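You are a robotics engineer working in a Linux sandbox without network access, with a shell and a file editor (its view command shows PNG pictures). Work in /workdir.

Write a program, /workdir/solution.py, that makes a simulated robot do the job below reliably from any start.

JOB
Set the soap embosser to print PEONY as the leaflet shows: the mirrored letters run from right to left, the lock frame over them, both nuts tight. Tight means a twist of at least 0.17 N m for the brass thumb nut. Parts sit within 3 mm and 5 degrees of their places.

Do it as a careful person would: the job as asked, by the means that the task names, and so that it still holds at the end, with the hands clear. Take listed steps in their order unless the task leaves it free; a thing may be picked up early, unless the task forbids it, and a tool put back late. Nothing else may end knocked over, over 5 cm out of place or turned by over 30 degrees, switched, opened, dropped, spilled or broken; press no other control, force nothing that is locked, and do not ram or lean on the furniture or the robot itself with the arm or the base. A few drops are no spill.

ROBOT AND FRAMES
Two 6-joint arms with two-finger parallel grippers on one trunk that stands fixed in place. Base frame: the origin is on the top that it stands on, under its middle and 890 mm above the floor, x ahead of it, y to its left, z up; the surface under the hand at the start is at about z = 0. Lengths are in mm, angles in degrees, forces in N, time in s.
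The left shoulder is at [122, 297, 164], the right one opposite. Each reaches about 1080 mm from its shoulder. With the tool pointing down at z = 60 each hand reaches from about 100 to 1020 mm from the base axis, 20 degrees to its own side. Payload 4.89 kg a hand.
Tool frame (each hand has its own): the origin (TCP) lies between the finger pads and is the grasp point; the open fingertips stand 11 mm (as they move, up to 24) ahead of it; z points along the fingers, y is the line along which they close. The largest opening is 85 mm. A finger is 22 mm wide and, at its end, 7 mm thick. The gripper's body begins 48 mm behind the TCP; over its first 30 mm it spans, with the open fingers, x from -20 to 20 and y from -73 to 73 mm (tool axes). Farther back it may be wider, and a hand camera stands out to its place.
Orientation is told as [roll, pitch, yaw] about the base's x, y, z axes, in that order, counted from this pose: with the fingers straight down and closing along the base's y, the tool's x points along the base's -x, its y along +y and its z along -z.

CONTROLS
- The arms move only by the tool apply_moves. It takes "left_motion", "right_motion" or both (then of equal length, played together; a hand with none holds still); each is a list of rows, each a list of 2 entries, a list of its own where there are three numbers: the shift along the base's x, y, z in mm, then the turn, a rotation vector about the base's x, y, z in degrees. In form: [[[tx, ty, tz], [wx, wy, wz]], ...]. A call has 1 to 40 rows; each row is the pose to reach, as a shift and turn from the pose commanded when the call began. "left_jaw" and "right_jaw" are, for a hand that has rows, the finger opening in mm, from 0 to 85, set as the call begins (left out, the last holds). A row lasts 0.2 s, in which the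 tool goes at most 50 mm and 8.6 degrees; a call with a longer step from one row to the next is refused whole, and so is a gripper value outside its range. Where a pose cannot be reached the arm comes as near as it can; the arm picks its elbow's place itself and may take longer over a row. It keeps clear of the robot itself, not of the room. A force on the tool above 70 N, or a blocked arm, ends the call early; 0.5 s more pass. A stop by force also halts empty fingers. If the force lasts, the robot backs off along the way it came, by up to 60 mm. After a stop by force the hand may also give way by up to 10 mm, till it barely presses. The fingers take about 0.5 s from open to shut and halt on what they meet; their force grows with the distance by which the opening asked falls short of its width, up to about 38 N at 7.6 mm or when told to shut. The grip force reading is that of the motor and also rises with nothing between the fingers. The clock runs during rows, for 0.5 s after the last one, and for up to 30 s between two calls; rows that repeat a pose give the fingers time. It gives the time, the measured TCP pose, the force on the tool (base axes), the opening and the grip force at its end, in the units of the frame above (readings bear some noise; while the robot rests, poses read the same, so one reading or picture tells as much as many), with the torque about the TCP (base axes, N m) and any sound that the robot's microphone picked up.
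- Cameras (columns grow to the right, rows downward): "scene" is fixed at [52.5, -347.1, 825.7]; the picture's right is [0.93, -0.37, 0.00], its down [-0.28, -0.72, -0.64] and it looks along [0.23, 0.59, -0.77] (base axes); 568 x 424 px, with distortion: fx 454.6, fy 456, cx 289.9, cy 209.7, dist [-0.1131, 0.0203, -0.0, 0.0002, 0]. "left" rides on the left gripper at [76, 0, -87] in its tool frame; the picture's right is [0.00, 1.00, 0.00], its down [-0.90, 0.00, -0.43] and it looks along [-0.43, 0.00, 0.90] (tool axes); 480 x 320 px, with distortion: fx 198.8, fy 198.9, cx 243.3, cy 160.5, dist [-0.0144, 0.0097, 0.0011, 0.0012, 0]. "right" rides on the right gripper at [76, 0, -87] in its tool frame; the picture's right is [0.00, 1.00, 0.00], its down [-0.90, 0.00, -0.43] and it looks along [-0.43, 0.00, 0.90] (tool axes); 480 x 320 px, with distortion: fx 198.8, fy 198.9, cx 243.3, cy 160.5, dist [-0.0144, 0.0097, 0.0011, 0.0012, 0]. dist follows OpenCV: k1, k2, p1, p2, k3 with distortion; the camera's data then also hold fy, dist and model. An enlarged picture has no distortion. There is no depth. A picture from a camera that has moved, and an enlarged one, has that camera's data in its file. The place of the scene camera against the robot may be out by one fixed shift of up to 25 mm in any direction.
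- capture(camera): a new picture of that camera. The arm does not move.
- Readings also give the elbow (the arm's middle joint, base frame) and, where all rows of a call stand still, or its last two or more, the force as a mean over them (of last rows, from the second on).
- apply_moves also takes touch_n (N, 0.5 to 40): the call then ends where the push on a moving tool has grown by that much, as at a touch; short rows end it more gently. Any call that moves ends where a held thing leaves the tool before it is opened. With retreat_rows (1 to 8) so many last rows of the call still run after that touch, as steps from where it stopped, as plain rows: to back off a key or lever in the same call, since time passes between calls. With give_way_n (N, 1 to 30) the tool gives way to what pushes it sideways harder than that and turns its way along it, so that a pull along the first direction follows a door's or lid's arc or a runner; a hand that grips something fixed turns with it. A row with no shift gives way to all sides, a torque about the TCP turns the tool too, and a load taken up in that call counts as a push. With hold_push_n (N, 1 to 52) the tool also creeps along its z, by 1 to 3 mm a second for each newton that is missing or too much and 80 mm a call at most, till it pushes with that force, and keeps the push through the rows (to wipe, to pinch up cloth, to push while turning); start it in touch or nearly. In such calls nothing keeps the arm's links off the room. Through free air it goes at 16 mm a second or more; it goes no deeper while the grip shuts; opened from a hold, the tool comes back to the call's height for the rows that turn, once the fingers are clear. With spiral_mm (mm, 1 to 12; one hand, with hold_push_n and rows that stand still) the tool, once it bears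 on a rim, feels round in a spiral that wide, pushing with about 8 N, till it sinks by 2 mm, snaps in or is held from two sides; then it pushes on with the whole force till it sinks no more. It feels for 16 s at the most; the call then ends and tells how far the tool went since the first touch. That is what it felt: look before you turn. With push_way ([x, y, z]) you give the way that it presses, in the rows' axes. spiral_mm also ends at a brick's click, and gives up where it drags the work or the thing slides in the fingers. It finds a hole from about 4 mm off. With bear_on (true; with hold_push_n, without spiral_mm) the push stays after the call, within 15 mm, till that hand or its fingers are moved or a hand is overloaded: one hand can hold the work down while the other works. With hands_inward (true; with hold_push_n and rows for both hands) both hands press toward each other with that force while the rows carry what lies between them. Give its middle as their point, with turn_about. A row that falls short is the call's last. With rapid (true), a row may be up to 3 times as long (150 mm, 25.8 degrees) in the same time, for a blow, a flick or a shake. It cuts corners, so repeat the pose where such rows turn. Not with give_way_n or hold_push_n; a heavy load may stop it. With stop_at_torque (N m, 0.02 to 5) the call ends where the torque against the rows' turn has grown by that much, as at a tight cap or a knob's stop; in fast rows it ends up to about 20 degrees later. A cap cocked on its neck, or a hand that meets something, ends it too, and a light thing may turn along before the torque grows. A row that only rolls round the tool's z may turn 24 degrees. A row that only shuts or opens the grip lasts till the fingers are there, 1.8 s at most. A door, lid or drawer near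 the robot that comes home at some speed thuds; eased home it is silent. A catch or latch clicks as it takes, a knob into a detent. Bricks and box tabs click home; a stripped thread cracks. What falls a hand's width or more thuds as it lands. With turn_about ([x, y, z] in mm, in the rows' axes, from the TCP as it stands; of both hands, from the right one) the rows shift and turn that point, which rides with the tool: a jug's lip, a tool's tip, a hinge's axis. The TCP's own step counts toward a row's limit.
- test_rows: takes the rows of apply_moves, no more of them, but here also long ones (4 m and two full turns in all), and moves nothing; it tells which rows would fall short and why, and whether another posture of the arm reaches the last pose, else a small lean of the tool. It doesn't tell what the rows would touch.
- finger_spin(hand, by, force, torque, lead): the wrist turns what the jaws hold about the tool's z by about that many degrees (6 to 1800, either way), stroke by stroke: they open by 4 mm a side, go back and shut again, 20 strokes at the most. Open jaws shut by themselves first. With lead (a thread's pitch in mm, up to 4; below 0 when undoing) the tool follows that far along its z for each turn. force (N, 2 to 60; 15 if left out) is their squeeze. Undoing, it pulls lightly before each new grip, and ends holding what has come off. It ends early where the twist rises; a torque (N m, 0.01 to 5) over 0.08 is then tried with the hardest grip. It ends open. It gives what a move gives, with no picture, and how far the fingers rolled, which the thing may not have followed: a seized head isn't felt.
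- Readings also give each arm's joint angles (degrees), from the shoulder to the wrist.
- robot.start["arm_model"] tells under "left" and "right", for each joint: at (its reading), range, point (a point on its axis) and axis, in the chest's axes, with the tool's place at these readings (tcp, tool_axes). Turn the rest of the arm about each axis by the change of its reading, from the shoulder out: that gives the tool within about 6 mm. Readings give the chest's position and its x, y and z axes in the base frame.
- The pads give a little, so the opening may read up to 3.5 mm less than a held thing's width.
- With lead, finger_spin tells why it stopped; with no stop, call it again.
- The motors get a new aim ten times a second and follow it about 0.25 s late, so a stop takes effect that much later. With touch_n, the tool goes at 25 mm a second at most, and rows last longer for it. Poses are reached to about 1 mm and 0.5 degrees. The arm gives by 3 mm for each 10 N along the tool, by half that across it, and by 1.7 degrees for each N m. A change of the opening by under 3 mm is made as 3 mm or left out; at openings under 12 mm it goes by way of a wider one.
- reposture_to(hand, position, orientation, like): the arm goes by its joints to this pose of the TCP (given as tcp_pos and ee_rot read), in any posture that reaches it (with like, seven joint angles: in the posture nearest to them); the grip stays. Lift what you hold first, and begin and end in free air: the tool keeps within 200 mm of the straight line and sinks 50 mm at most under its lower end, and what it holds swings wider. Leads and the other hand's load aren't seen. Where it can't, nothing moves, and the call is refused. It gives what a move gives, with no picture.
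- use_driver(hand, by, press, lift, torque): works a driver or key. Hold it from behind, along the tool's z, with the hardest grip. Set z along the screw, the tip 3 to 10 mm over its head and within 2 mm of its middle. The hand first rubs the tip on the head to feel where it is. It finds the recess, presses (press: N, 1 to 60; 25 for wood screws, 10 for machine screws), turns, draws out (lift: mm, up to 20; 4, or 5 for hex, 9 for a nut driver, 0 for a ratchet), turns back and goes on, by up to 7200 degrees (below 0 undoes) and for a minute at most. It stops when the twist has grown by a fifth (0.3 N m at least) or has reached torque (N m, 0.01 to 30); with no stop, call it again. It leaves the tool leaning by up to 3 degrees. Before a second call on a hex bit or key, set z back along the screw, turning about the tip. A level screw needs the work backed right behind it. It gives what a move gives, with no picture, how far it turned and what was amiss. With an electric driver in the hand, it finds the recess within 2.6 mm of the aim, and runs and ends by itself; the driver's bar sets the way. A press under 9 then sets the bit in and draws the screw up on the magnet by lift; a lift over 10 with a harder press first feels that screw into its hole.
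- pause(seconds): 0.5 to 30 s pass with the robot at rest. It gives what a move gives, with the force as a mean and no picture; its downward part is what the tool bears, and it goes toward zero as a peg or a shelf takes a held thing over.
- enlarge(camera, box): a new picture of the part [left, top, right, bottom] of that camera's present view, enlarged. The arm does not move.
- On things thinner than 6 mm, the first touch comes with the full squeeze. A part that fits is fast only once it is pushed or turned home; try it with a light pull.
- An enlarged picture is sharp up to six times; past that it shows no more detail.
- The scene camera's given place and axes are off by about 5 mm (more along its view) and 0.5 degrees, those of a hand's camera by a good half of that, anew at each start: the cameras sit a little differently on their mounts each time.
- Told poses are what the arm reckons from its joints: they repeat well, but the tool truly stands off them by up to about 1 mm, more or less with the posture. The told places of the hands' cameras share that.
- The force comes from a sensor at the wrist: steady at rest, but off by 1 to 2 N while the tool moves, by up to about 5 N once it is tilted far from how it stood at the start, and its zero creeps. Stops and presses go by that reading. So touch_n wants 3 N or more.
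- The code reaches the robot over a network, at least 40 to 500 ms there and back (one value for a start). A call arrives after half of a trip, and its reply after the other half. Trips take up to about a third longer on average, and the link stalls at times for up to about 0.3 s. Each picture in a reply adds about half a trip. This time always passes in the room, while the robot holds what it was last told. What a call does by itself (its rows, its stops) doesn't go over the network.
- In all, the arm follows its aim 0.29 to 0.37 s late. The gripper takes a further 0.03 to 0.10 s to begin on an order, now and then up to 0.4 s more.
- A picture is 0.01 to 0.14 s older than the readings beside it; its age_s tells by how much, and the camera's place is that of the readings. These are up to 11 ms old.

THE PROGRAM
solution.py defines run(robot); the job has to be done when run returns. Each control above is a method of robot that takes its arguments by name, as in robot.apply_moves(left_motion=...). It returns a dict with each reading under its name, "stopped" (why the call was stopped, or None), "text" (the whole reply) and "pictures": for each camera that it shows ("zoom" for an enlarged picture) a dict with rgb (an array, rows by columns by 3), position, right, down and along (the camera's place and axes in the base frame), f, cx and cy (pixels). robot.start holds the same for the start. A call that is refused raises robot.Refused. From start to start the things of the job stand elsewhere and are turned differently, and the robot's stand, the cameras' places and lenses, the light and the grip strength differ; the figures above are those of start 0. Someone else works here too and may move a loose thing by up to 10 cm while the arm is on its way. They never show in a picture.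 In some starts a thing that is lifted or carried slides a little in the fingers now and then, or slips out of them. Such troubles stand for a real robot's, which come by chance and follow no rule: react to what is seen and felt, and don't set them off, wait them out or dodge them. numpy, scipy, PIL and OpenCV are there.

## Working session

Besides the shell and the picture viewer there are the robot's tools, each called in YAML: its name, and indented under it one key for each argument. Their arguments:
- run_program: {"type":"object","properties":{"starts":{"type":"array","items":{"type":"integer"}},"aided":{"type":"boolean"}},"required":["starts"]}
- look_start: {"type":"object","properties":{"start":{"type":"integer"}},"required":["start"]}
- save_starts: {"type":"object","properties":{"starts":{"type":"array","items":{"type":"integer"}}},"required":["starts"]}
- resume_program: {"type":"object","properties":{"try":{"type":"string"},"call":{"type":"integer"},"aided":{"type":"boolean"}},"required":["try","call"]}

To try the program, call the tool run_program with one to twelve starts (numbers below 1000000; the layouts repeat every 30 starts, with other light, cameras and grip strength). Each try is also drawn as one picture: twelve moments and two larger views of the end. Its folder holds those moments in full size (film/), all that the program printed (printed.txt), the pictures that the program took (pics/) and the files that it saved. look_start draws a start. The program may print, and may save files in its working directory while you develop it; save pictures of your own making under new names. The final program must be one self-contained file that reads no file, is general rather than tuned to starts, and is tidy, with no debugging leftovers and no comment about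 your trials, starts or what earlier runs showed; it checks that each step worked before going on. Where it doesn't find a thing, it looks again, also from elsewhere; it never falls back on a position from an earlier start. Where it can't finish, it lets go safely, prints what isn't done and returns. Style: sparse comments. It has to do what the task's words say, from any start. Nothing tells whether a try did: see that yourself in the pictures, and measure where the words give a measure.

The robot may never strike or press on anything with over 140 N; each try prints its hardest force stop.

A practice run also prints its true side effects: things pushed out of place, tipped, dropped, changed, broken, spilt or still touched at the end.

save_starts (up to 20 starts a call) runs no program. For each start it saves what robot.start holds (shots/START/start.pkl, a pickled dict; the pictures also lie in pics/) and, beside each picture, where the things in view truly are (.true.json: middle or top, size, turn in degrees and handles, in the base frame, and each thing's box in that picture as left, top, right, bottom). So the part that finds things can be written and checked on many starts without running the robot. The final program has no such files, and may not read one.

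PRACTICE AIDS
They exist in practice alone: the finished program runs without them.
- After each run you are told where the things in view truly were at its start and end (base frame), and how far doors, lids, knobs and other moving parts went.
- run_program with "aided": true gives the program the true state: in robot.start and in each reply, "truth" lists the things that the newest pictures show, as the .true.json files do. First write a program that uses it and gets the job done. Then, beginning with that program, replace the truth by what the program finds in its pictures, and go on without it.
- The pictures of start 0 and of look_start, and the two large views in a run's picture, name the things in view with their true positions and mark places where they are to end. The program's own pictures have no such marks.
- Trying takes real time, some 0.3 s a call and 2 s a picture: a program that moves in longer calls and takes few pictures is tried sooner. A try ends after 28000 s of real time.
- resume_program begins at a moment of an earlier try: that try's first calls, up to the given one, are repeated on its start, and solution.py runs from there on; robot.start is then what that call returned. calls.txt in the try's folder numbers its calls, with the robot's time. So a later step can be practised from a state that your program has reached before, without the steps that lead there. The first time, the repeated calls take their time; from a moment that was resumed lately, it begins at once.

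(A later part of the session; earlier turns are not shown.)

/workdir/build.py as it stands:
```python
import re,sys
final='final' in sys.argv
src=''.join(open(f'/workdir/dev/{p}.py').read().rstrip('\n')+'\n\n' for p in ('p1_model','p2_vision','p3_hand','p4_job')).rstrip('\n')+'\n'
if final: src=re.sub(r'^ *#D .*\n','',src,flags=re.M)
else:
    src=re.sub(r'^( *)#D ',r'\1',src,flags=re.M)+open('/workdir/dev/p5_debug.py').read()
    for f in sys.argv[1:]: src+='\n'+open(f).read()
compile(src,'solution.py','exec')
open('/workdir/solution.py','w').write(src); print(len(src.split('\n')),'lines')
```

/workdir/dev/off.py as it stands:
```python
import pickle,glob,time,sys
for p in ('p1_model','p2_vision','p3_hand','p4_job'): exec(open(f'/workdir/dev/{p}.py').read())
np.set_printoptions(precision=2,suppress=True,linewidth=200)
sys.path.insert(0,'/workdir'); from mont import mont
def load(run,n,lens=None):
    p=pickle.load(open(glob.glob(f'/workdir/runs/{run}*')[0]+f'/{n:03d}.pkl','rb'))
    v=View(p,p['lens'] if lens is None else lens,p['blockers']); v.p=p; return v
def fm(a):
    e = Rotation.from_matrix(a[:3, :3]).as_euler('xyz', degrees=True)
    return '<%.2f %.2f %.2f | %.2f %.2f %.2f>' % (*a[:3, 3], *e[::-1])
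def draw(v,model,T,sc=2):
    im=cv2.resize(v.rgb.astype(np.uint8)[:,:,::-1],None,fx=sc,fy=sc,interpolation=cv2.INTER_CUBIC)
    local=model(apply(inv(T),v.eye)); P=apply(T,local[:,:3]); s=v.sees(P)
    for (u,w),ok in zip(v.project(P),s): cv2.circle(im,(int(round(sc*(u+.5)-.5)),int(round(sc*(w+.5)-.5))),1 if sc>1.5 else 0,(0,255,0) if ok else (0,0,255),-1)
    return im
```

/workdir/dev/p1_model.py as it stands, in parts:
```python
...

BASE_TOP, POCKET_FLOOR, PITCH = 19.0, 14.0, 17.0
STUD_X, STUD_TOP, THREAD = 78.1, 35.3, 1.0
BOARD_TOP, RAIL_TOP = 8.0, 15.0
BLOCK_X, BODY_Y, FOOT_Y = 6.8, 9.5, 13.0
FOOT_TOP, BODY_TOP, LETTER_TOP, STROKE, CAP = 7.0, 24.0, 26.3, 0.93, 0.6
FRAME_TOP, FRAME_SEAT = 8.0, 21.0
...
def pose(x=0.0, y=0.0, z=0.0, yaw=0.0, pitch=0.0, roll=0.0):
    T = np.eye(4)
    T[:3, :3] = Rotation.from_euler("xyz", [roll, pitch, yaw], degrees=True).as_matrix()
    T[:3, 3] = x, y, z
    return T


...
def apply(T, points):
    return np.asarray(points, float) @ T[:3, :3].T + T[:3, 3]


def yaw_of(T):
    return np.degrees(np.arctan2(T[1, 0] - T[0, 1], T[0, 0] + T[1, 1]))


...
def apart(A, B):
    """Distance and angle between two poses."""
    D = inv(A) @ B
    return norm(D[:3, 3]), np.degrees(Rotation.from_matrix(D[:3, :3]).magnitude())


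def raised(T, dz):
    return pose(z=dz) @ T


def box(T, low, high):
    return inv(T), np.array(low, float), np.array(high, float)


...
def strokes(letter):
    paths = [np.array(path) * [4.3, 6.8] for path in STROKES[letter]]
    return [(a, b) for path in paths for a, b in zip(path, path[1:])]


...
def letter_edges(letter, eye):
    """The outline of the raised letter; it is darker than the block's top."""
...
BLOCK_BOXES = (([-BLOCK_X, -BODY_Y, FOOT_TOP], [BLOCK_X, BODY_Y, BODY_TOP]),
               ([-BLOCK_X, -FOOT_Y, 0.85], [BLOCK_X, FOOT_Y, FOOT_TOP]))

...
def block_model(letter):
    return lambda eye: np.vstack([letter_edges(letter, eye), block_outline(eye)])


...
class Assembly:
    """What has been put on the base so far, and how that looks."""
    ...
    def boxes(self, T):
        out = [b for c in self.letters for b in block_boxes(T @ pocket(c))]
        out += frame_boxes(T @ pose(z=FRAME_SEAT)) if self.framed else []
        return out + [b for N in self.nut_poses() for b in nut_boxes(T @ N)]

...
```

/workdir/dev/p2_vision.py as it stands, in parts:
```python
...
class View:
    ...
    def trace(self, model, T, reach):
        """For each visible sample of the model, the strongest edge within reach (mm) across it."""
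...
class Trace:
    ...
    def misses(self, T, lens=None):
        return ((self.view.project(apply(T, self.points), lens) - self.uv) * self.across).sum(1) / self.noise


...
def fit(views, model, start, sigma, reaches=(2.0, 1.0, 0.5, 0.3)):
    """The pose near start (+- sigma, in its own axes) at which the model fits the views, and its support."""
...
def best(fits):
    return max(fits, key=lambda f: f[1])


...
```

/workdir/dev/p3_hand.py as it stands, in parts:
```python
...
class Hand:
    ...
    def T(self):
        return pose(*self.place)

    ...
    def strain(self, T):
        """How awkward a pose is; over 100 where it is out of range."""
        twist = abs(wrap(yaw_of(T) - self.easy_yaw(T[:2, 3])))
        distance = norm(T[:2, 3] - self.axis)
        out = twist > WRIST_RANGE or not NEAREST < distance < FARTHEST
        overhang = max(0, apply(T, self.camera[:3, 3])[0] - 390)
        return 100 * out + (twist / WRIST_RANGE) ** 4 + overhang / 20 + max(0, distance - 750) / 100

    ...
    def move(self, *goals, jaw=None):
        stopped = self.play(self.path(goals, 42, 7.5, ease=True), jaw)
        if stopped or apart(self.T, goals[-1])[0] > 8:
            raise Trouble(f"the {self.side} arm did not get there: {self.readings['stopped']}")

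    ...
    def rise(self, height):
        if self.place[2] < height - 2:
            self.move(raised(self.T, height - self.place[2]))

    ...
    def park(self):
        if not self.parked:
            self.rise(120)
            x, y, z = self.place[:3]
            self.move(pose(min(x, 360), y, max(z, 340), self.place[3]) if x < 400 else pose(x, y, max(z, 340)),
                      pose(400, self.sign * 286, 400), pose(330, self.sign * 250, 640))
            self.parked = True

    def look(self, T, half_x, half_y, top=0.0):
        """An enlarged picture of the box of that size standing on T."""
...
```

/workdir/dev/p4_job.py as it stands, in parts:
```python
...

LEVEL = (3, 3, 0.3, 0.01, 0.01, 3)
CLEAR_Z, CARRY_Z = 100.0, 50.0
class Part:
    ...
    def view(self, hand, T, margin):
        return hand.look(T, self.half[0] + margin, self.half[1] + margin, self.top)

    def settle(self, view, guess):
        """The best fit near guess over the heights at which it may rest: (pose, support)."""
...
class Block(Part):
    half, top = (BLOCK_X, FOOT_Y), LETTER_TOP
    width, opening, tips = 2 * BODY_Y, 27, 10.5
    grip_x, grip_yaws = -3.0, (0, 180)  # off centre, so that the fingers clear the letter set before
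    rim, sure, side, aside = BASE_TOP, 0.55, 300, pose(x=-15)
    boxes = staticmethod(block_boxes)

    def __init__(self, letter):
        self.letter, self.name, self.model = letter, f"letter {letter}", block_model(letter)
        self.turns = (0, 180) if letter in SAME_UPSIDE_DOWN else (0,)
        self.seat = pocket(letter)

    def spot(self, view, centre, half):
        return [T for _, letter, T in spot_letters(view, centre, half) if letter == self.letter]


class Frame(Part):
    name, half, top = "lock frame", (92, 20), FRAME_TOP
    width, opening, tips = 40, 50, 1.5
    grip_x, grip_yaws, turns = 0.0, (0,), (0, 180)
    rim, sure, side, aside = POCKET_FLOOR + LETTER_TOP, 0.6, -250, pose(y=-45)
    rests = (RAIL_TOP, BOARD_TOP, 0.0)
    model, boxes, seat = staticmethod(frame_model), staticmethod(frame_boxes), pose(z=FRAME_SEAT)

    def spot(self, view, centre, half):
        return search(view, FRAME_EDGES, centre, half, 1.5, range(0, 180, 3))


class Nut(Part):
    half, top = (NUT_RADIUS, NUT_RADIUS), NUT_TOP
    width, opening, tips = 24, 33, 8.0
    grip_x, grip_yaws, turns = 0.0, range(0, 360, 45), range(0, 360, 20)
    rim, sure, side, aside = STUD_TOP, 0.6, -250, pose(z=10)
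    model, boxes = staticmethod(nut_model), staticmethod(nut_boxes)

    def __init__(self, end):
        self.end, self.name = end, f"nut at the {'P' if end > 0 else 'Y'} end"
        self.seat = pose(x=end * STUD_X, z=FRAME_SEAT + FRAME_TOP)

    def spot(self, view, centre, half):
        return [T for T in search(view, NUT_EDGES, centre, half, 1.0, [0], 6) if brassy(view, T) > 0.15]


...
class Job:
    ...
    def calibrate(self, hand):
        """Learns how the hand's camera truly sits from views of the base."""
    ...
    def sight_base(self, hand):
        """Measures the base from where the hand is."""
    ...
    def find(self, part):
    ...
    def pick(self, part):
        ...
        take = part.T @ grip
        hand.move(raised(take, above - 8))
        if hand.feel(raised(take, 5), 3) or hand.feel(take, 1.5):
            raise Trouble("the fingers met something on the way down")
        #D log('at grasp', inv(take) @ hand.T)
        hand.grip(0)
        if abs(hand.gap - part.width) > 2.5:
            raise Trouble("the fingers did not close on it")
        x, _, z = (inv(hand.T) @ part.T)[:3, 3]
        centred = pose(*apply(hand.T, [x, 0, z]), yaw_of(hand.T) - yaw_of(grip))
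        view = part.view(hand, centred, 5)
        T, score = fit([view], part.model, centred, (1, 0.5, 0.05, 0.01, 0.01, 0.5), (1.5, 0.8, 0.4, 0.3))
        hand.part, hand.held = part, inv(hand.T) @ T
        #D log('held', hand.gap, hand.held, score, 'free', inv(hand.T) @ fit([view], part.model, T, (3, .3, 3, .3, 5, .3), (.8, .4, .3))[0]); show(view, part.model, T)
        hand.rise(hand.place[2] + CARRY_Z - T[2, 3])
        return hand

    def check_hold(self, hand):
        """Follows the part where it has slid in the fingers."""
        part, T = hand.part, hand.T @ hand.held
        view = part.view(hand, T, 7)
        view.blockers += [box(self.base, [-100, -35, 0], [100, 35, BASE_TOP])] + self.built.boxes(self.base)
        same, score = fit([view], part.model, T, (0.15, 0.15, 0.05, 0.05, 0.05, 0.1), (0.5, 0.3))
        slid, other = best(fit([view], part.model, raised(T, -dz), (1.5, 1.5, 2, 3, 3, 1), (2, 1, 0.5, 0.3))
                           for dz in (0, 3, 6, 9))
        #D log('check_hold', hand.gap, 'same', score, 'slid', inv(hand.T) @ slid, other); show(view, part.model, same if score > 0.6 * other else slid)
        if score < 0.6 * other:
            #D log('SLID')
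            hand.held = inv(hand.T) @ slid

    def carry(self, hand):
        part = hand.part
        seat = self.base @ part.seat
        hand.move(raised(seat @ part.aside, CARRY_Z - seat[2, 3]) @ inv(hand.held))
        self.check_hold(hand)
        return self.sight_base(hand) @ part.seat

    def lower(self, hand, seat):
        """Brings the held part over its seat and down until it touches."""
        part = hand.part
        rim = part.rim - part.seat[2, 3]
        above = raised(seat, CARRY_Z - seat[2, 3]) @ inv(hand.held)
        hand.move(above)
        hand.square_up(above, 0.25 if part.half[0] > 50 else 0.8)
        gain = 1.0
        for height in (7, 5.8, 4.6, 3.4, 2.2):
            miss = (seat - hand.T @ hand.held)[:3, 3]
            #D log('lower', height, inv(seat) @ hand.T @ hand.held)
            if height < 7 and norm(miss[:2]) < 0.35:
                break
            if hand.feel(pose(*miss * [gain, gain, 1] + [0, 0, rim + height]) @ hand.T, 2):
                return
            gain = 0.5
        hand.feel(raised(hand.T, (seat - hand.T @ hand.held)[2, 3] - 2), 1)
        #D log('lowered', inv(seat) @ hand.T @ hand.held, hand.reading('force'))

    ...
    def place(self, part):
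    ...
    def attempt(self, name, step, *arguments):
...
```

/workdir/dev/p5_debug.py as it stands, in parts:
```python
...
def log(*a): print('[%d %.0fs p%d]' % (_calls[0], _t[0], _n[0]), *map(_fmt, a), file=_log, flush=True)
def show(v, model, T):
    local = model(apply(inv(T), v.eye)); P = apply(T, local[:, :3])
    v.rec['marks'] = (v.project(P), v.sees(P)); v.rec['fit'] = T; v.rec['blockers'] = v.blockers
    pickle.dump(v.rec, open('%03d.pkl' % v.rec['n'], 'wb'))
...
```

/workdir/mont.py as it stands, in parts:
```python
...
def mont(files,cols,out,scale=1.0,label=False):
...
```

run_program:
  starts: [3]

```text
start 3: the program crashed; ended at 28 s after 14 calls; force stops 0; side effects: none; picture: runs/019_start3/film.png
truly, at the start (base frame, mm): embosser base middle [268.0, -15.0, 18.0], turned -33.0 degrees; letter p block middle [364.0, 125.0, 21.0], turned -64.0 degrees; letter e block middle [302.0, 272.0, 21.0], turned 156.0 degrees; letter o block middle [265.0, 123.0, 21.0], turned -92.0 degrees; letter n block middle [345.0, 267.0, 21.0], turned -87.0 degrees; letter y block middle [305.0, 125.0, 21.0], turned 176.0 degrees; lock frame middle [351.0, -356.0, 19.0], turned -91.0 degrees; brass thumb nut middle [295.0, -294.0, 16.0], turned -149.0 degrees; brass thumb nut middle [294.0, -365.0, 16.0], turned -140.0 degrees; soap embosser leaflet middle [585.0, 68.0, 133.0], turned -87.0 degrees; soap loaf middle [579.0, -261.0, 49.0], turned 14.0 degrees; soap loaf middle [608.0, -354.0, 49.0], turned 14.0 degrees; letter t block middle [345.0, 219.0, 21.0], turned -94.0 degrees; letter board middle [305.0, 195.0, 4.0], turned -90.0 degrees; lock frame board middle [311.0, -355.0, 8.0], turned -91.0 degrees; letter m block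 middle [265.0, 267.0, 21.0], turned -87.0 degrees
truly, at the end (base frame, mm): embosser base middle [268.0, -15.0, 18.0], turned -33.0 degrees; letter p block middle [364.0, 125.0, 21.0], turned -64.0 degrees; letter e block middle [302.0, 272.0, 21.0], turned 156.0 degrees; letter n block middle [345.0, 267.0, 21.0], turned -87.0 degrees; lock frame middle [351.0, -356.0, 19.0], turned -91.0 degrees; brass thumb nut middle [295.0, -294.0, 16.0], turned -149.0 degrees; brass thumb nut middle [294.0, -365.0, 16.0], turned -140.0 degrees; letter l block middle [265.0, 171.0, 21.0], turned -88.0 degrees; letter board middle [305.0, 195.0, 4.0], turned -90.0 degrees; letter t block middle [345.0, 219.0, 21.0], turned -94.0 degrees; letter m block middle [265.0, 267.0, 21.0], turned -87.0 degrees; soap embosser leaflet middle [585.0, 68.0, 133.0], turned -87.0 degrees; lock frame board middle [311.0, -355.0, 8.0], turned -91.0 degrees; soap loaf middle [579.0, -261.0, 49.0], turned 14.0 degrees
Traceback (most recent call last):
  File "solution.py", line 1019, in run
    side(L, apply(j.base, [78, 0, 10]), -30, 25, 25, j.built.model, j.base, z=85, dist=40)
    ^^^^
NameError: name 'side' is not defined. Did you mean: 'slice'?
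```

```bash
cd /workdir; cat > dev/x_side.py <<'EOF'

def run(robot):
    j = Job(robot); R, L = j.hands
    def side(h, target, yaw, half, top, model, T, dist=70, z=62):
        try:
            h.rise(170)
            g = pose(*target[:2], z, yaw) @ pose(x=-dist, pitch=-45)
            h.move(raised(g, 110), jaw=85); h.move(g)
            v = h.look(pose(*target), half, half, top); show(v, model, T); log('side', target, yaw)
            h.move(raised(g, 110))
        except Trouble: pass
    R.park(); j.hand = L
    j.attempt('c', j.calibrate, L)
    side(L, apply(j.base, [78, 0, 10]), -30, 25, 25, j.built.model, j.base, z=85, dist=40)
    b = Block('P'); j.find(b)
    for yaw in (26, -64):
        side(L, b.T[:3, 3], yaw, 16, 27, b.model, b.T, z=75, dist=50)
    L.move(pose(330, 150, 200))
    for yaw in (-154, -64, 26, 116):
        L.move(pose(*b.T[:2, 3], 75, yaw), jaw=85); v = b.view(L, b.T, 6); T, s = b.settle(v, b.T); show(v, b.model, T); log(T, s)
EOF
python build.py dev/x_side.py
```

```text
1034 lines
```

run_program:
  starts: [3]

```text
start 3: the program ran to its end; ended at 86 s after 37 calls; force stops 0; side effects: none; picture: runs/020_start3/film.png
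truly, at the start (base frame, mm): embosser base middle [268.0, -15.0, 18.0], turned -33.0 degrees; letter p block middle [364.0, 125.0, 21.0], turned -64.0 degrees; letter e block middle [302.0, 272.0, 21.0], turned 156.0 degrees; letter o block middle [265.0, 123.0, 21.0], turned -92.0 degrees; letter n block middle [345.0, 267.0, 21.0], turned -87.0 degrees; letter y block middle [305.0, 125.0, 21.0], turned 176.0 degrees; lock frame middle [351.0, -356.0, 19.0], turned -91.0 degrees; brass thumb nut middle [295.0, -294.0, 16.0], turned -149.0 degrees; brass thumb nut middle [294.0, -365.0, 16.0], turned -140.0 degrees; soap embosser leaflet middle [585.0, 68.0, 133.0], turned -87.0 degrees; soap loaf middle [579.0, -261.0, 49.0], turned 14.0 degrees; soap loaf middle [608.0, -354.0, 49.0], turned 14.0 degrees; letter t block middle [345.0, 219.0, 21.0], turned -94.0 degrees; letter board middle [305.0, 195.0, 4.0], turned -90.0 degrees; lock frame board middle [311.0, -355.0, 8.0], turned -91.0 degrees; letter m block middle [265.0, 267.0, 21.0], turned -87.0 degrees
truly, at the end (base frame, mm): embosser base middle [268.0, -15.0, 18.0], turned -33.0 degrees; letter p block middle [364.0, 125.0, 21.0], turned -64.0 degrees; letter e block middle [302.0, 272.0, 21.0], turned 156.0 degrees; letter o block middle [265.0, 123.0, 21.0], turned -92.0 degrees; letter n block middle [345.0, 267.0, 21.0], turned -87.0 degrees; letter y block middle [305.0, 125.0, 21.0], turned 176.0 degrees; lock frame middle [351.0, -356.0, 19.0], turned -91.0 degrees; brass thumb nut middle [295.0, -294.0, 16.0], turned -149.0 degrees; brass thumb nut middle [294.0, -365.0, 16.0], turned -140.0 degrees; letter t block middle [345.0, 219.0, 21.0], turned -94.0 degrees; letter board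 middle [305.0, 195.0, 4.0], turned -90.0 degrees; letter l block middle [265.0, 171.0, 21.0], turned -88.0 degrees; letter m block middle [265.0, 267.0, 21.0], turned -87.0 degrees; soap embosser leaflet middle [585.0, 68.0, 133.0], turned -87.0 degrees; wire drying rack middle [254.0, 456.0, 11.0], turned -89.0 degrees; soap loaf middle [579.0, -261.0, 49.0], turned 14.0 degrees
```

```bash
cd /workdir; cat runs/020_start3/log.txt | cut -c1-200; python - <<'EOF'
exec(open('/workdir/dev/off.py').read())
ims=[]
for run,n,m in (('018',10,nut_model),('018',13,frame_model),('020',8,Assembly().model),('020',11,block_model('P')),('020',12,block_model('P'))):
    v=load(run,n); ims.append(draw(v,m,v.p['fit'],2))
mont(ims,2,'pics/m.png',0.9)
EOF
```

```text
[4 8s p2] base 0.78 <268.00 -14.00 0.00 | -33.00 0.00 0.00> <269.49 -14.10 7.28 | -33.39 -0.00 -0.00>
[14 28s p7] calibrated left [-0.19 -2.77  6.55 -0.1  -0.12 -0.25  0.09  0.08 -0.44] <268.47 -15.33 0.00 | -33.17 0.02 -0.00> 0.82
[18 37s p8] side [333.76 -58.     9.98] -30
[22 43s p10] find letter P <364.76 124.82 8.00 | -66.00 0.00 0.00> <364.49 124.76 7.94 | -64.35 0.00 0.00> 0.92
[25 52s p11] side [364.49 124.76   7.94] 26
[28 60s p11] TROUBLE the left arm did not get there: None
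[31 71s p12] <365.23 124.68 7.76 | -64.22 0.00 0.00> 0.90
[33 75s p13] <364.75 125.05 7.81 | -64.17 0.00 0.00> 0.96
[35 80s p14] <364.36 124.52 8.07 | -64.15 0.00 0.00> 0.97
[37 85s p15] <365.18 124.18 7.64 | -64.26 -0.00 0.00> 0.90
```

View /workdir/pics/m.png

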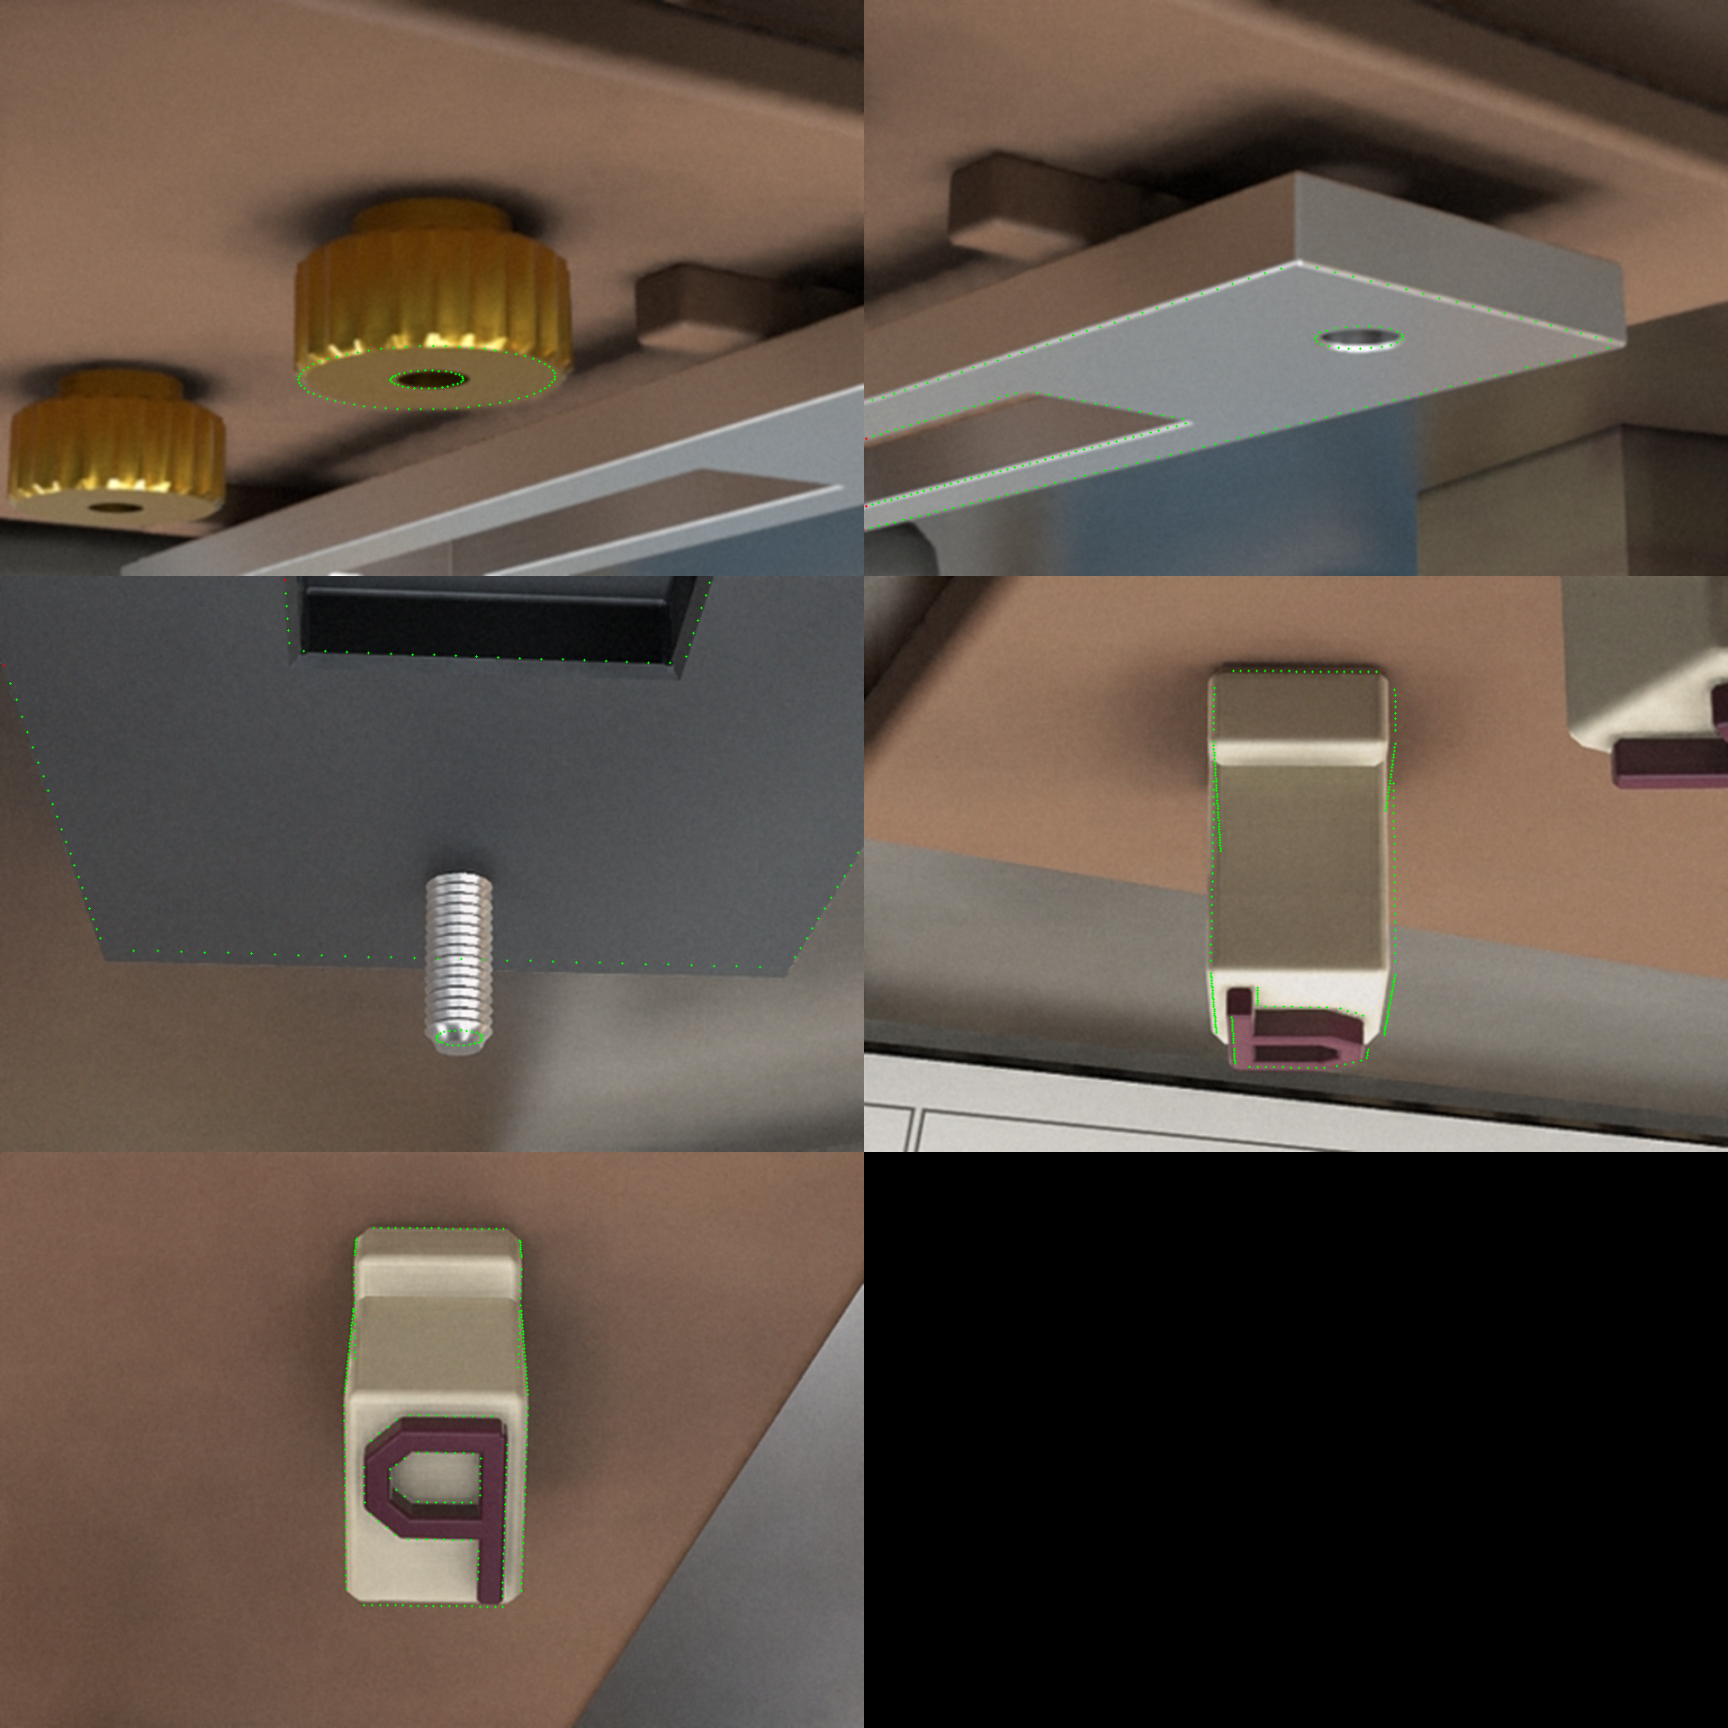

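```bash
cd /workdir; sed -i 's/PITCH = 19.0, 14.0/PITCH = 20.0, 14.0/; s/78.1, 35.3, 1.0/78.1, 36.3, 1.0/' dev/p1_model.py; cat > dev/t4.py <<'EOF'
exec(open('/workdir/dev/off.py').read())
from scipy.optimize import least_squares
A=Assembly(); data=[]
def cal(run,ns):
    vs=[load(run,n,np.zeros(9)) for n in ns]; lens,B,s=calibrate(vs,A.model,pose(268.5,-15,0,-33.2)); print(run,lens,fm(B),s); return lens
l=cal('020',range(3,8))
for n in (12,13,14,15):
    v=load('020',n,l); T=v.p['fit'].copy(); T[2,3]=8; T,s=fit([v],block_model('P'),T,(2,2,.01,.01,.01,2),(1.5,.8,.4,.3)); print(n,fm(T),s); data.append((v,'P',T))
l=cal('017',range(8,13))
for n,c in ((15,'P'),(23,'E'),(32,'O'),(37,'O'),(45,'N'),(14,'P'),(22,'E'),(31,'O'),(44,'N'),(51,'Y')):
    v=load('017',n,l); T=v.p['fit'].copy(); T[2,3]=8; T,s=fit([v],block_model(c),T,(2,2,.01,.01,.01,2),(1.5,.8,.4,.3)); data.append((v,c,T))
l=cal('017',range(3,8))
v=load('017',52,l); T=v.p['fit'].copy(); T[2,3]=8; data.append((v,'Y',fit([v],block_model('Y'),T,(2,2,.01,.01,.01,2),(1.5,.8,.4,.3))[0]))
# residuals per class of edge, in mm outward
import collections
acc=collections.defaultdict(list)
for v,c,T in data:
    if v.f/norm(v.eye-T[:3,3])<6: continue
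    for name,m in (('letter',lambda e:letter_edges(c,e)),('body',block_outline)):
        t=v.trace(m,T,0.5); r=-t.misses(T)*t.noise/t.scale; eye=apply(inv(T),v.eye)
        loc=m(eye); 
        for p,ri in zip(t.points,r):
            e=loc[np.argmin(norm(loc[:,:3]-p,axis=1))]; n=e[6:9]; ray=(eye-p)[:2]/norm((eye-p)[:2]); f=n[:2]@ray/max(norm(n[:2]),1e-6)
            face='near' if f>.6 else 'far' if f<-.6 else 'side'
            if name=='letter':
                out='out' if n[:2]@p[:2]>0 else 'in'
                acc[name,face,out,'x' if abs(n[0])>.9 else 'y' if abs(n[1])>.9 else 'd'].append(ri)
            else: acc[name,face,'z%d'%(0 if p[2]<2 else 4 if p[2]<6 else 7 if p[2]<7.3 else 15 if p[2]<22.7 else 24),'x' if abs(n[0])>abs(n[1]) else 'y'].append(ri)
for k in sorted(acc): 
    if len(acc[k])>12: print(k,len(acc[k]),'%.2f +- %.2f'%(np.median(acc[k]),np.std(acc[k])))
print([round(fit([v],block_model(c),T,(2,2,3,.01,.01,2),(.8,.4,.3))[0][2,3],2) for v,c,T in data])
EOF
python dev/t4.py
```

```text
020 [-0.2  -2.33  5.66 -0.1  -0.12 -0.25  0.08  0.07 -0.44] <268.47 -15.33 0.00 | -33.16 0.02 -0.00> 0.818636375213389
12 <364.89 124.51 8.00 | -64.19 0.00 0.00> 0.9623686945234314
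13 <364.92 124.70 8.00 | -64.11 0.00 -0.00> 0.9651340134870533
14 <364.89 124.76 8.00 | -64.17 0.00 -0.00> 0.9566725774001371
15 <365.04 124.49 8.00 | -64.25 -0.00 -0.00> 0.8963597497867822
017 [-0.08 -1.72  5.42 -0.09 -0.2  -0.22  0.07 -0.02 -0.13] <268.58 -15.22 -0.00 | -33.17 0.01 -0.02> 0.8095860599864789
017 [-4.07  0.38 -7.47  0.08  0.34  0.26  0.2   0.04 -0.6 ] <269.13 -14.36 -0.00 | -33.16 -0.01 -0.01> 0.7565608675560174
('body', 'far', 'z24', 'y') 38 -0.12 +- 0.17
('body', 'far', 'z7', 'x') 31 -0.05 +- 0.09
('body', 'near', 'z0', 'x') 296 0.11 +- 0.09
('body', 'near', 'z0', 'y') 38 0.10 +- 0.05
('body', 'side', 'z15', 'x') 96 0.03 +- 0.02
('body', 'side', 'z24', 'x') 108 0.05 +- 0.02
('body', 'side', 'z24', 'y') 234 0.07 +- 0.13
('body', 'side', 'z4', 'x') 32 0.02 +- 0.02
('body', 'side', 'z4', 'y') 128 0.03 +- 0.05
('body', 'side', 'z7', 'x') 57 0.10 +- 0.16
('body', 'side', 'z7', 'y') 304 0.06 +- 0.05
('letter', 'far', 'in', 'd') 24 0.06 +- 0.04
('letter', 'far', 'in', 'x') 54 0.01 +- 0.04
('letter', 'far', 'out', 'd') 55 0.01 +- 0.04
('letter', 'far', 'out', 'y') 15 0.01 +- 0.03
('letter', 'near', 'in', 'd') 20 -0.12 +- 0.03
('letter', 'near', 'in', 'x') 81 -0.25 +- 0.09
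('letter', 'near', 'out', 'd') 77 -0.10 +- 0.05
('letter', 'near', 'out', 'x') 91 -0.15 +- 0.06
('letter', 'near', 'out', 'y') 25 -0.15 +- 0.02
('letter', 'side', 'in', 'x') 28 0.03 +- 0.04
('letter', 'side', 'in', 'y') 51 -0.06 +- 0.04
('letter', 'side', 'out', 'x') 54 0.06 +- 0.02
('letter', 'side', 'out', 'y') 133 0.08 +- 0.02
[np.float64(8.55), np.float64(8.56), np.float64(9.1), np.float64(8.31), np.float64(9.19), np.float64(8.97), np.float64(8.95), np.float64(9.19), np.float64(9.02), np.float64(8.12), np.float64(8.86), np.float64(8.14), np.float64(7.71), np.float64(7.99), np.float64(9.42)]
```

```bash
cd /workdir; python - <<'EOF'
p='dev/p1_model.py'; s=open(p).read()
s=s.replace("BLOCK_X, BODY_Y, FOOT_Y = 6.8, 9.5, 13.0","BLOCK_X, BODY_Y, FOOT_Y = 6.84, 9.56, 13.05").replace("7.0, 24.0, 26.3, 0.93, 0.6","7.0, 24.2, 26.35, 0.94, 0.6").replace("[4.3, 6.8]","[4.33, 6.86]").replace("-FOOT_Y, 0.85]","-FOOT_Y, 0.75]")
open(p,'w').write(s)
p='dev/p3_hand.py'; s=open(p).read()
s=s.replace("overhang = max(0, apply(T, self.camera[:3, 3])[0] - 390)","overhang = max(0, apply(T, [[-95, 0, 0], [0, -70, 0], [0, 70, 0]])[:, 0].max() - 410)")
open(p,'w').write(s)
p='dev/p4_job.py'; s=open(p).read()
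s=s.replace("LEVEL = (3, 3, 0.3, 0.01, 0.01, 3)","LEVEL = (3, 3, 0.15, 0.01, 0.01, 3)")
s=s.replace("rim, sure, side, aside = BASE_TOP, 0.55, 300, pose(x=-15)","rim, sure, side, droop = BASE_TOP - 1, 0.55, 300, 0.1")
s=s.replace("rim, sure, side, aside = POCKET_FLOOR + LETTER_TOP, 0.6, -250, pose(y=-45)","rim, sure, side, droop = POCKET_FLOOR + BODY_TOP, 0.5, -250, 1.0")
s=s.replace("rim, sure, side, aside = STUD_TOP, 0.6, -250, pose(z=10)","rim, sure, side, droop = STUD_TOP, 0.6, -250, 0.1")
s=s.replace("width, opening, tips = 2 * BODY_Y, 27, 10.5","width, opening, tips = 19, 27, 10.0").replace("width, opening, tips = 24, 33, 8.0","width, opening, tips = 24, 33, 4.0")
a=s.index("        x, _, z = (inv(hand.T) @ part.T)[:3, 3]"); b=s.index("    def lower(self")
s=s[:a]+'''        x, _, z = (inv(hand.T) @ part.T)[:3, 3]
        hand.part = part
        hand.held = inv(hand.T) @ pose(*apply(hand.T, [x, 0, z]), yaw_of(hand.T) - yaw_of(grip))
        #D log('held', hand.gap, hand.held)
        hand.rise(hand.place[2] + CARRY_Z - part.T[2, 3])
        return hand

    def check_hold(self, hand):
        """Measures how the part sits in the fingers; it may have slid."""
        part, expected = hand.part, hand.T @ hand.held
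        view = part.view(hand, expected, 7)
        view.blockers += [box(self.base, [-100, -35, 0], [100, 35, BASE_TOP])] + self.built.boxes(self.base)
        T, score = fit([view], part.model, expected, (1, 1, 0.05, part.droop, part.droop, 0.7), (1.5, 0.8, 0.4, 0.3))
        slid, other = best(fit([view], part.model, raised(expected, -dz), (1.5, 1, 1.5, 2, 2, 1), (2, 1, 0.5, 0.3))
                           for dz in (0, 3, 6, 9))
        #D log('check_hold', hand.gap, inv(hand.T) @ T, score, 'slid', inv(hand.T) @ slid, other)
        if score < 0.75 * other or apart(T, expected)[0] > 1.8:
            #D log('SLID')
            T = slid
        #D show(view, part.model, T)
        hand.held = inv(hand.T) @ T

    def carry(self, hand):
        """Takes the part to beside its seat, from where the whole base shows, and measures both."""
        part = hand.part
        seat = self.base @ part.seat
        beside = [raised(seat @ pose(y=y), CARRY_Z - seat[2, 3]) @ inv(hand.held) for y in (-45, 45)]
        hand.move(min(beside, key=lambda T: hand.strain(T) + T[0, 3] / 1000))
        self.check_hold(hand)
        return self.sight_base(hand) @ part.seat

'''+s[b:]
open(p,'w').write(s)
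EOF
python build.py
```

```text
1015 lines
```

run_program:
  starts: [3]
  aided: true

```text
start 3: the program ran to its end; ended at 290 s after 159 calls; force stops 0; side effects: st y is still touched; picture: runs/021_start3/film.png
truly, at the start (base frame, mm): embosser base middle [268.0, -15.0, 18.0], turned -33.0 degrees; letter p block middle [364.0, 125.0, 21.0], turned -64.0 degrees; letter e block middle [302.0, 272.0, 21.0], turned 156.0 degrees; letter o block middle [265.0, 123.0, 21.0], turned -92.0 degrees; letter n block middle [345.0, 267.0, 21.0], turned -87.0 degrees; letter y block middle [305.0, 125.0, 21.0], turned 176.0 degrees; lock frame middle [351.0, -356.0, 19.0], turned -91.0 degrees; brass thumb nut middle [295.0, -294.0, 16.0], turned -149.0 degrees; brass thumb nut middle [294.0, -365.0, 16.0], turned -140.0 degrees; soap embosser leaflet middle [585.0, 68.0, 133.0], turned -87.0 degrees; soap loaf middle [579.0, -261.0, 49.0], turned 14.0 degrees; soap loaf middle [608.0, -354.0, 49.0], turned 14.0 degrees; letter t block middle [345.0, 219.0, 21.0], turned -94.0 degrees; letter board middle [305.0, 195.0, 4.0], turned -90.0 degrees; lock frame board middle [311.0, -355.0, 8.0], turned -91.0 degrees; letter m block middle [265.0, 267.0, 21.0], turned -87.0 degrees
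truly, at the end (base frame, mm): embosser base middle [268.0, -15.0, 18.0], turned -33.0 degrees; letter e block middle [282.0, -24.0, 27.0], turned -33.0 degrees; letter o block middle [268.0, -15.0, 27.0], turned -33.0 degrees; letter n block middle [254.0, -6.0, 27.0], turned -34.0 degrees; letter y block middle [215.0, -34.0, 64.0], turned -33.0 degrees; lock frame middle [351.0, -356.0, 19.0], turned -91.0 degrees; letter l block middle [265.0, 171.0, 21.0], turned -88.0 degrees; letter board middle [305.0, 195.0, 4.0], turned -90.0 degrees; letter t block middle [345.0, 219.0, 21.0], turned -94.0 degrees; letter m block middle [265.0, 267.0, 21.0], turned -87.0 degrees; lock frame board middle [311.0, -355.0, 8.0], turned -91.0 degrees; soap embosser leaflet middle [585.0, 68.0, 133.0], turned -87.0 degrees; soap loaf middle [579.0, -261.0, 49.0], turned 14.0 degrees
N: it is not where it was
N: it is not where it was
Y: the base is not where it was
Not done: the base is not where it was
```

```bash
cd /workdir; grep -v "lower \|truth in" runs/021_start3/log.txt | cut -c1-170 | tail -n +4
```

```text
[31 71s p14] find letter P <364.76 124.82 8.00 | -66.00 0.00 0.00> <364.74 124.58 7.98 | -64.52 0.00 0.00> 0.86
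[31 71s p14] grip left 0.83 <363.45 127.29 42.18 | -64.52 0.00 0.00> <294.31 -32.38 48.20 | -33.36 0.00 -0.02>
[33 78s p15] hover <364.63 124.81 7.99 | -64.49 0.00 0.00> 0.97
[36 83s p15] at grasp <0.05 -0.18 -0.19 | 0.19 0.20 0.20>
[37 85s p15] held 18.80 <3.07 -0.00 -34.10 | 0.00 -0.20 -0.20>
[40 88s p16] check_hold 18.80 <3.56 0.39 -34.09 | 0.11 -0.17 -0.20> 0.90 slid <3.45 0.20 -33.98 | -0.07 -0.08 -0.58> 0.92
[41 88s p17] sight_base <268.39 -15.16 0.03 | -33.28 0.01 -0.02> 0.71
[44 97s p17] lowered <0.33 -0.17 4.15 | -0.21 0.32 -0.28> [-0.3, 0.0, 0.3]
[45 97s p18] check_hold 18.80 <3.35 -0.08 -34.09 | 0.20 -0.17 -0.20> 0.84 slid <3.71 0.09 -34.45 | 0.44 -0.25 0.14> 0.84
[46 103s p18] spiral <-0.37 -0.17 0.14 | 0.28 -1.07 -0.48> [0.1, -0.5, 0.2]
[49 106s p19] placed <-0.03 0.05 0.01 | 0.50 0.03 0.08> 0.92
[53 110s p21] find letter E <302.68 272.27 8.00 | 156.00 0.00 0.00> <302.96 272.04 7.95 | 155.54 0.00 -0.00> 0.87
[53 110s p21] grip left 0.80 <305.69 270.80 42.15 | 155.54 0.00 -0.00> <280.09 -22.84 48.20 | -33.28 0.00 0.00>
[55 120s p22] hover <303.30 271.74 8.02 | 155.57 0.00 0.00> 0.96
[58 125s p22] at grasp <-0.38 0.92 -0.02 | 0.23 -0.00 0.20>
[59 127s p22] held 18.80 <3.38 0.00 -34.28 | -0.00 0.00 -0.20>
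[62 136s p23] check_hold 18.80 <4.81 -0.02 -34.26 | -0.10 0.02 -0.20> 0.97 slid <4.25 -0.02 -33.29 | -0.13 -0.83 -0.17> 0.97
[63 136s p24] sight_base <268.06 -15.06 0.11 | -33.25 0.00 0.00> 0.82
[70 148s p24] lowered <-0.02 -0.54 0.02 | -0.05 0.12 -0.20> [-0.1, -0.5, 1.0]
[73 151s p25] placed <0.04 -0.29 0.03 | 0.08 0.09 0.06> 0.90
[77 155s p27] find letter O <265.50 122.90 8.00 | 90.00 0.00 0.00> <265.75 122.85 7.96 | 87.86 -0.00 -0.00> 0.80
[77 155s p27] grip left 0.02 <265.86 125.84 42.16 | -92.14 0.00 0.00> <265.55 -13.42 48.20 | -33.25 0.00 0.00>
[79 163s p28] hover <265.87 122.90 8.01 | -92.12 0.00 0.00> 0.98
[82 168s p28] at grasp <-0.11 0.22 -0.71 | 0.22 0.10 0.30>
[83 169s p28] held 18.80 <3.17 0.00 -33.58 | 0.00 -0.10 -0.30>
[86 174s p29] check_hold 18.80 <3.94 -0.15 -33.57 | -0.07 -0.07 -0.30> 0.85 slid <3.89 -0.18 -33.54 | -0.12 0.01 -0.38> 0.85
[87 174s p30] sight_base <268.30 -15.32 -0.07 | -33.27 0.00 0.00> 0.79
[92 184s p30] lowered <0.24 0.30 -0.01 | -0.01 0.03 -0.00> [-0.7, -0.2, 0.7]
[95 187s p31] placed <0.02 0.33 -0.14 | -0.22 0.12 0.09> 0.94
[99 191s p33] find letter N <346.30 266.50 8.00 | 90.00 0.00 0.00> <346.03 266.74 7.94 | 92.71 0.00 -0.00> 0.95
[99 191s p33] grip left 0.35 <345.89 269.73 42.14 | -87.29 -0.00 0.00> <251.58 -4.35 48.20 | -33.27 0.00 0.00>
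[101 198s p34] hover <346.03 266.78 8.00 | -87.29 -0.00 0.00> 0.00
[101 198s p34] TROUBLE it is not where it was
[106 204s p37] find letter N <289.40 227.10 8.00 | 90.00 0.00 0.00> <287.31 228.08 0.01 | 90.41 0.00 0.00> 0.75
[106 204s p37] grip left 0.04 <287.29 231.08 34.21 | -89.59 -0.00 -0.00> <251.58 -4.35 48.20 | -33.27 0.00 0.00>
[108 212s p38] hover <289.44 232.41 7.93 | -91.12 -0.00 -0.00> 0.24
[108 212s p38] TROUBLE it is not where it was
[113 218s p41] find letter N <289.20 227.20 8.00 | 90.00 0.00 0.00> <288.78 227.26 7.99 | 89.12 0.00 0.00> 0.82
[113 218s p41] grip left 0.05 <288.83 230.26 42.19 | -90.88 -0.00 -0.00> <251.58 -4.35 48.20 | -33.27 0.00 0.00>
[115 225s p42] hover <289.21 227.14 8.07 | -90.90 0.00 0.00> 0.98
[118 230s p42] at grasp <-0.36 -0.06 0.13 | 0.10 -0.20 0.20>
[119 232s p42] held 18.80 <3.24 0.00 -34.44 | -0.00 0.20 -0.20>
[122 236s p43] check_hold 18.80 <3.74 0.84 -34.44 | 0.26 0.23 -0.21> 0.64 slid <2.00 0.14 -31.20 | 0.12 -3.26 -0.05> 0.66
[123 236s p44] sight_base <268.17 -14.71 -0.08 | -33.27 0.00 0.00> 0.64
[130 248s p44] lowered <0.56 0.13 0.16 | -0.27 -0.07 -0.01> [-0.2, -0.7, 1.1]
[133 251s p45] placed <0.65 -0.31 0.07 | -0.47 0.09 -0.01> 0.89
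[137 255s p47] find letter Y <305.46 124.84 8.00 | 174.00 0.00 0.00> <305.46 124.86 7.97 | 174.89 0.00 -0.00> 0.87
[138 263s p47] grip right 1.84 <308.45 124.59 42.17 | 174.89 0.00 -0.00> <237.23 5.59 48.20 | -33.27 0.00 0.00>
[140 271s p48] hover <306.01 125.67 8.19 | 175.49 0.00 0.00> 0.98
[143 276s p48] at grasp <-0.37 -0.29 -0.89 | 0.41 -0.00 -0.40>
[144 278s p48] held 18.80 <3.37 -0.00 -33.51 | 0.00 0.00 0.40>
[148 289s p49] check_hold 18.80 <3.96 0.75 -33.50 | 0.06 0.03 0.40> 0.72 slid <3.96 0.57 -33.59 | -0.03 0.34 -0.04> 0.71
[149 289s p50] sight_base <268.76 -14.67 0.06 | -33.35 0.00 0.00> 0.51
[149 289s p50] TROUBLE the base is not where it was
[150 289s p51] end, cpu 17.35
```

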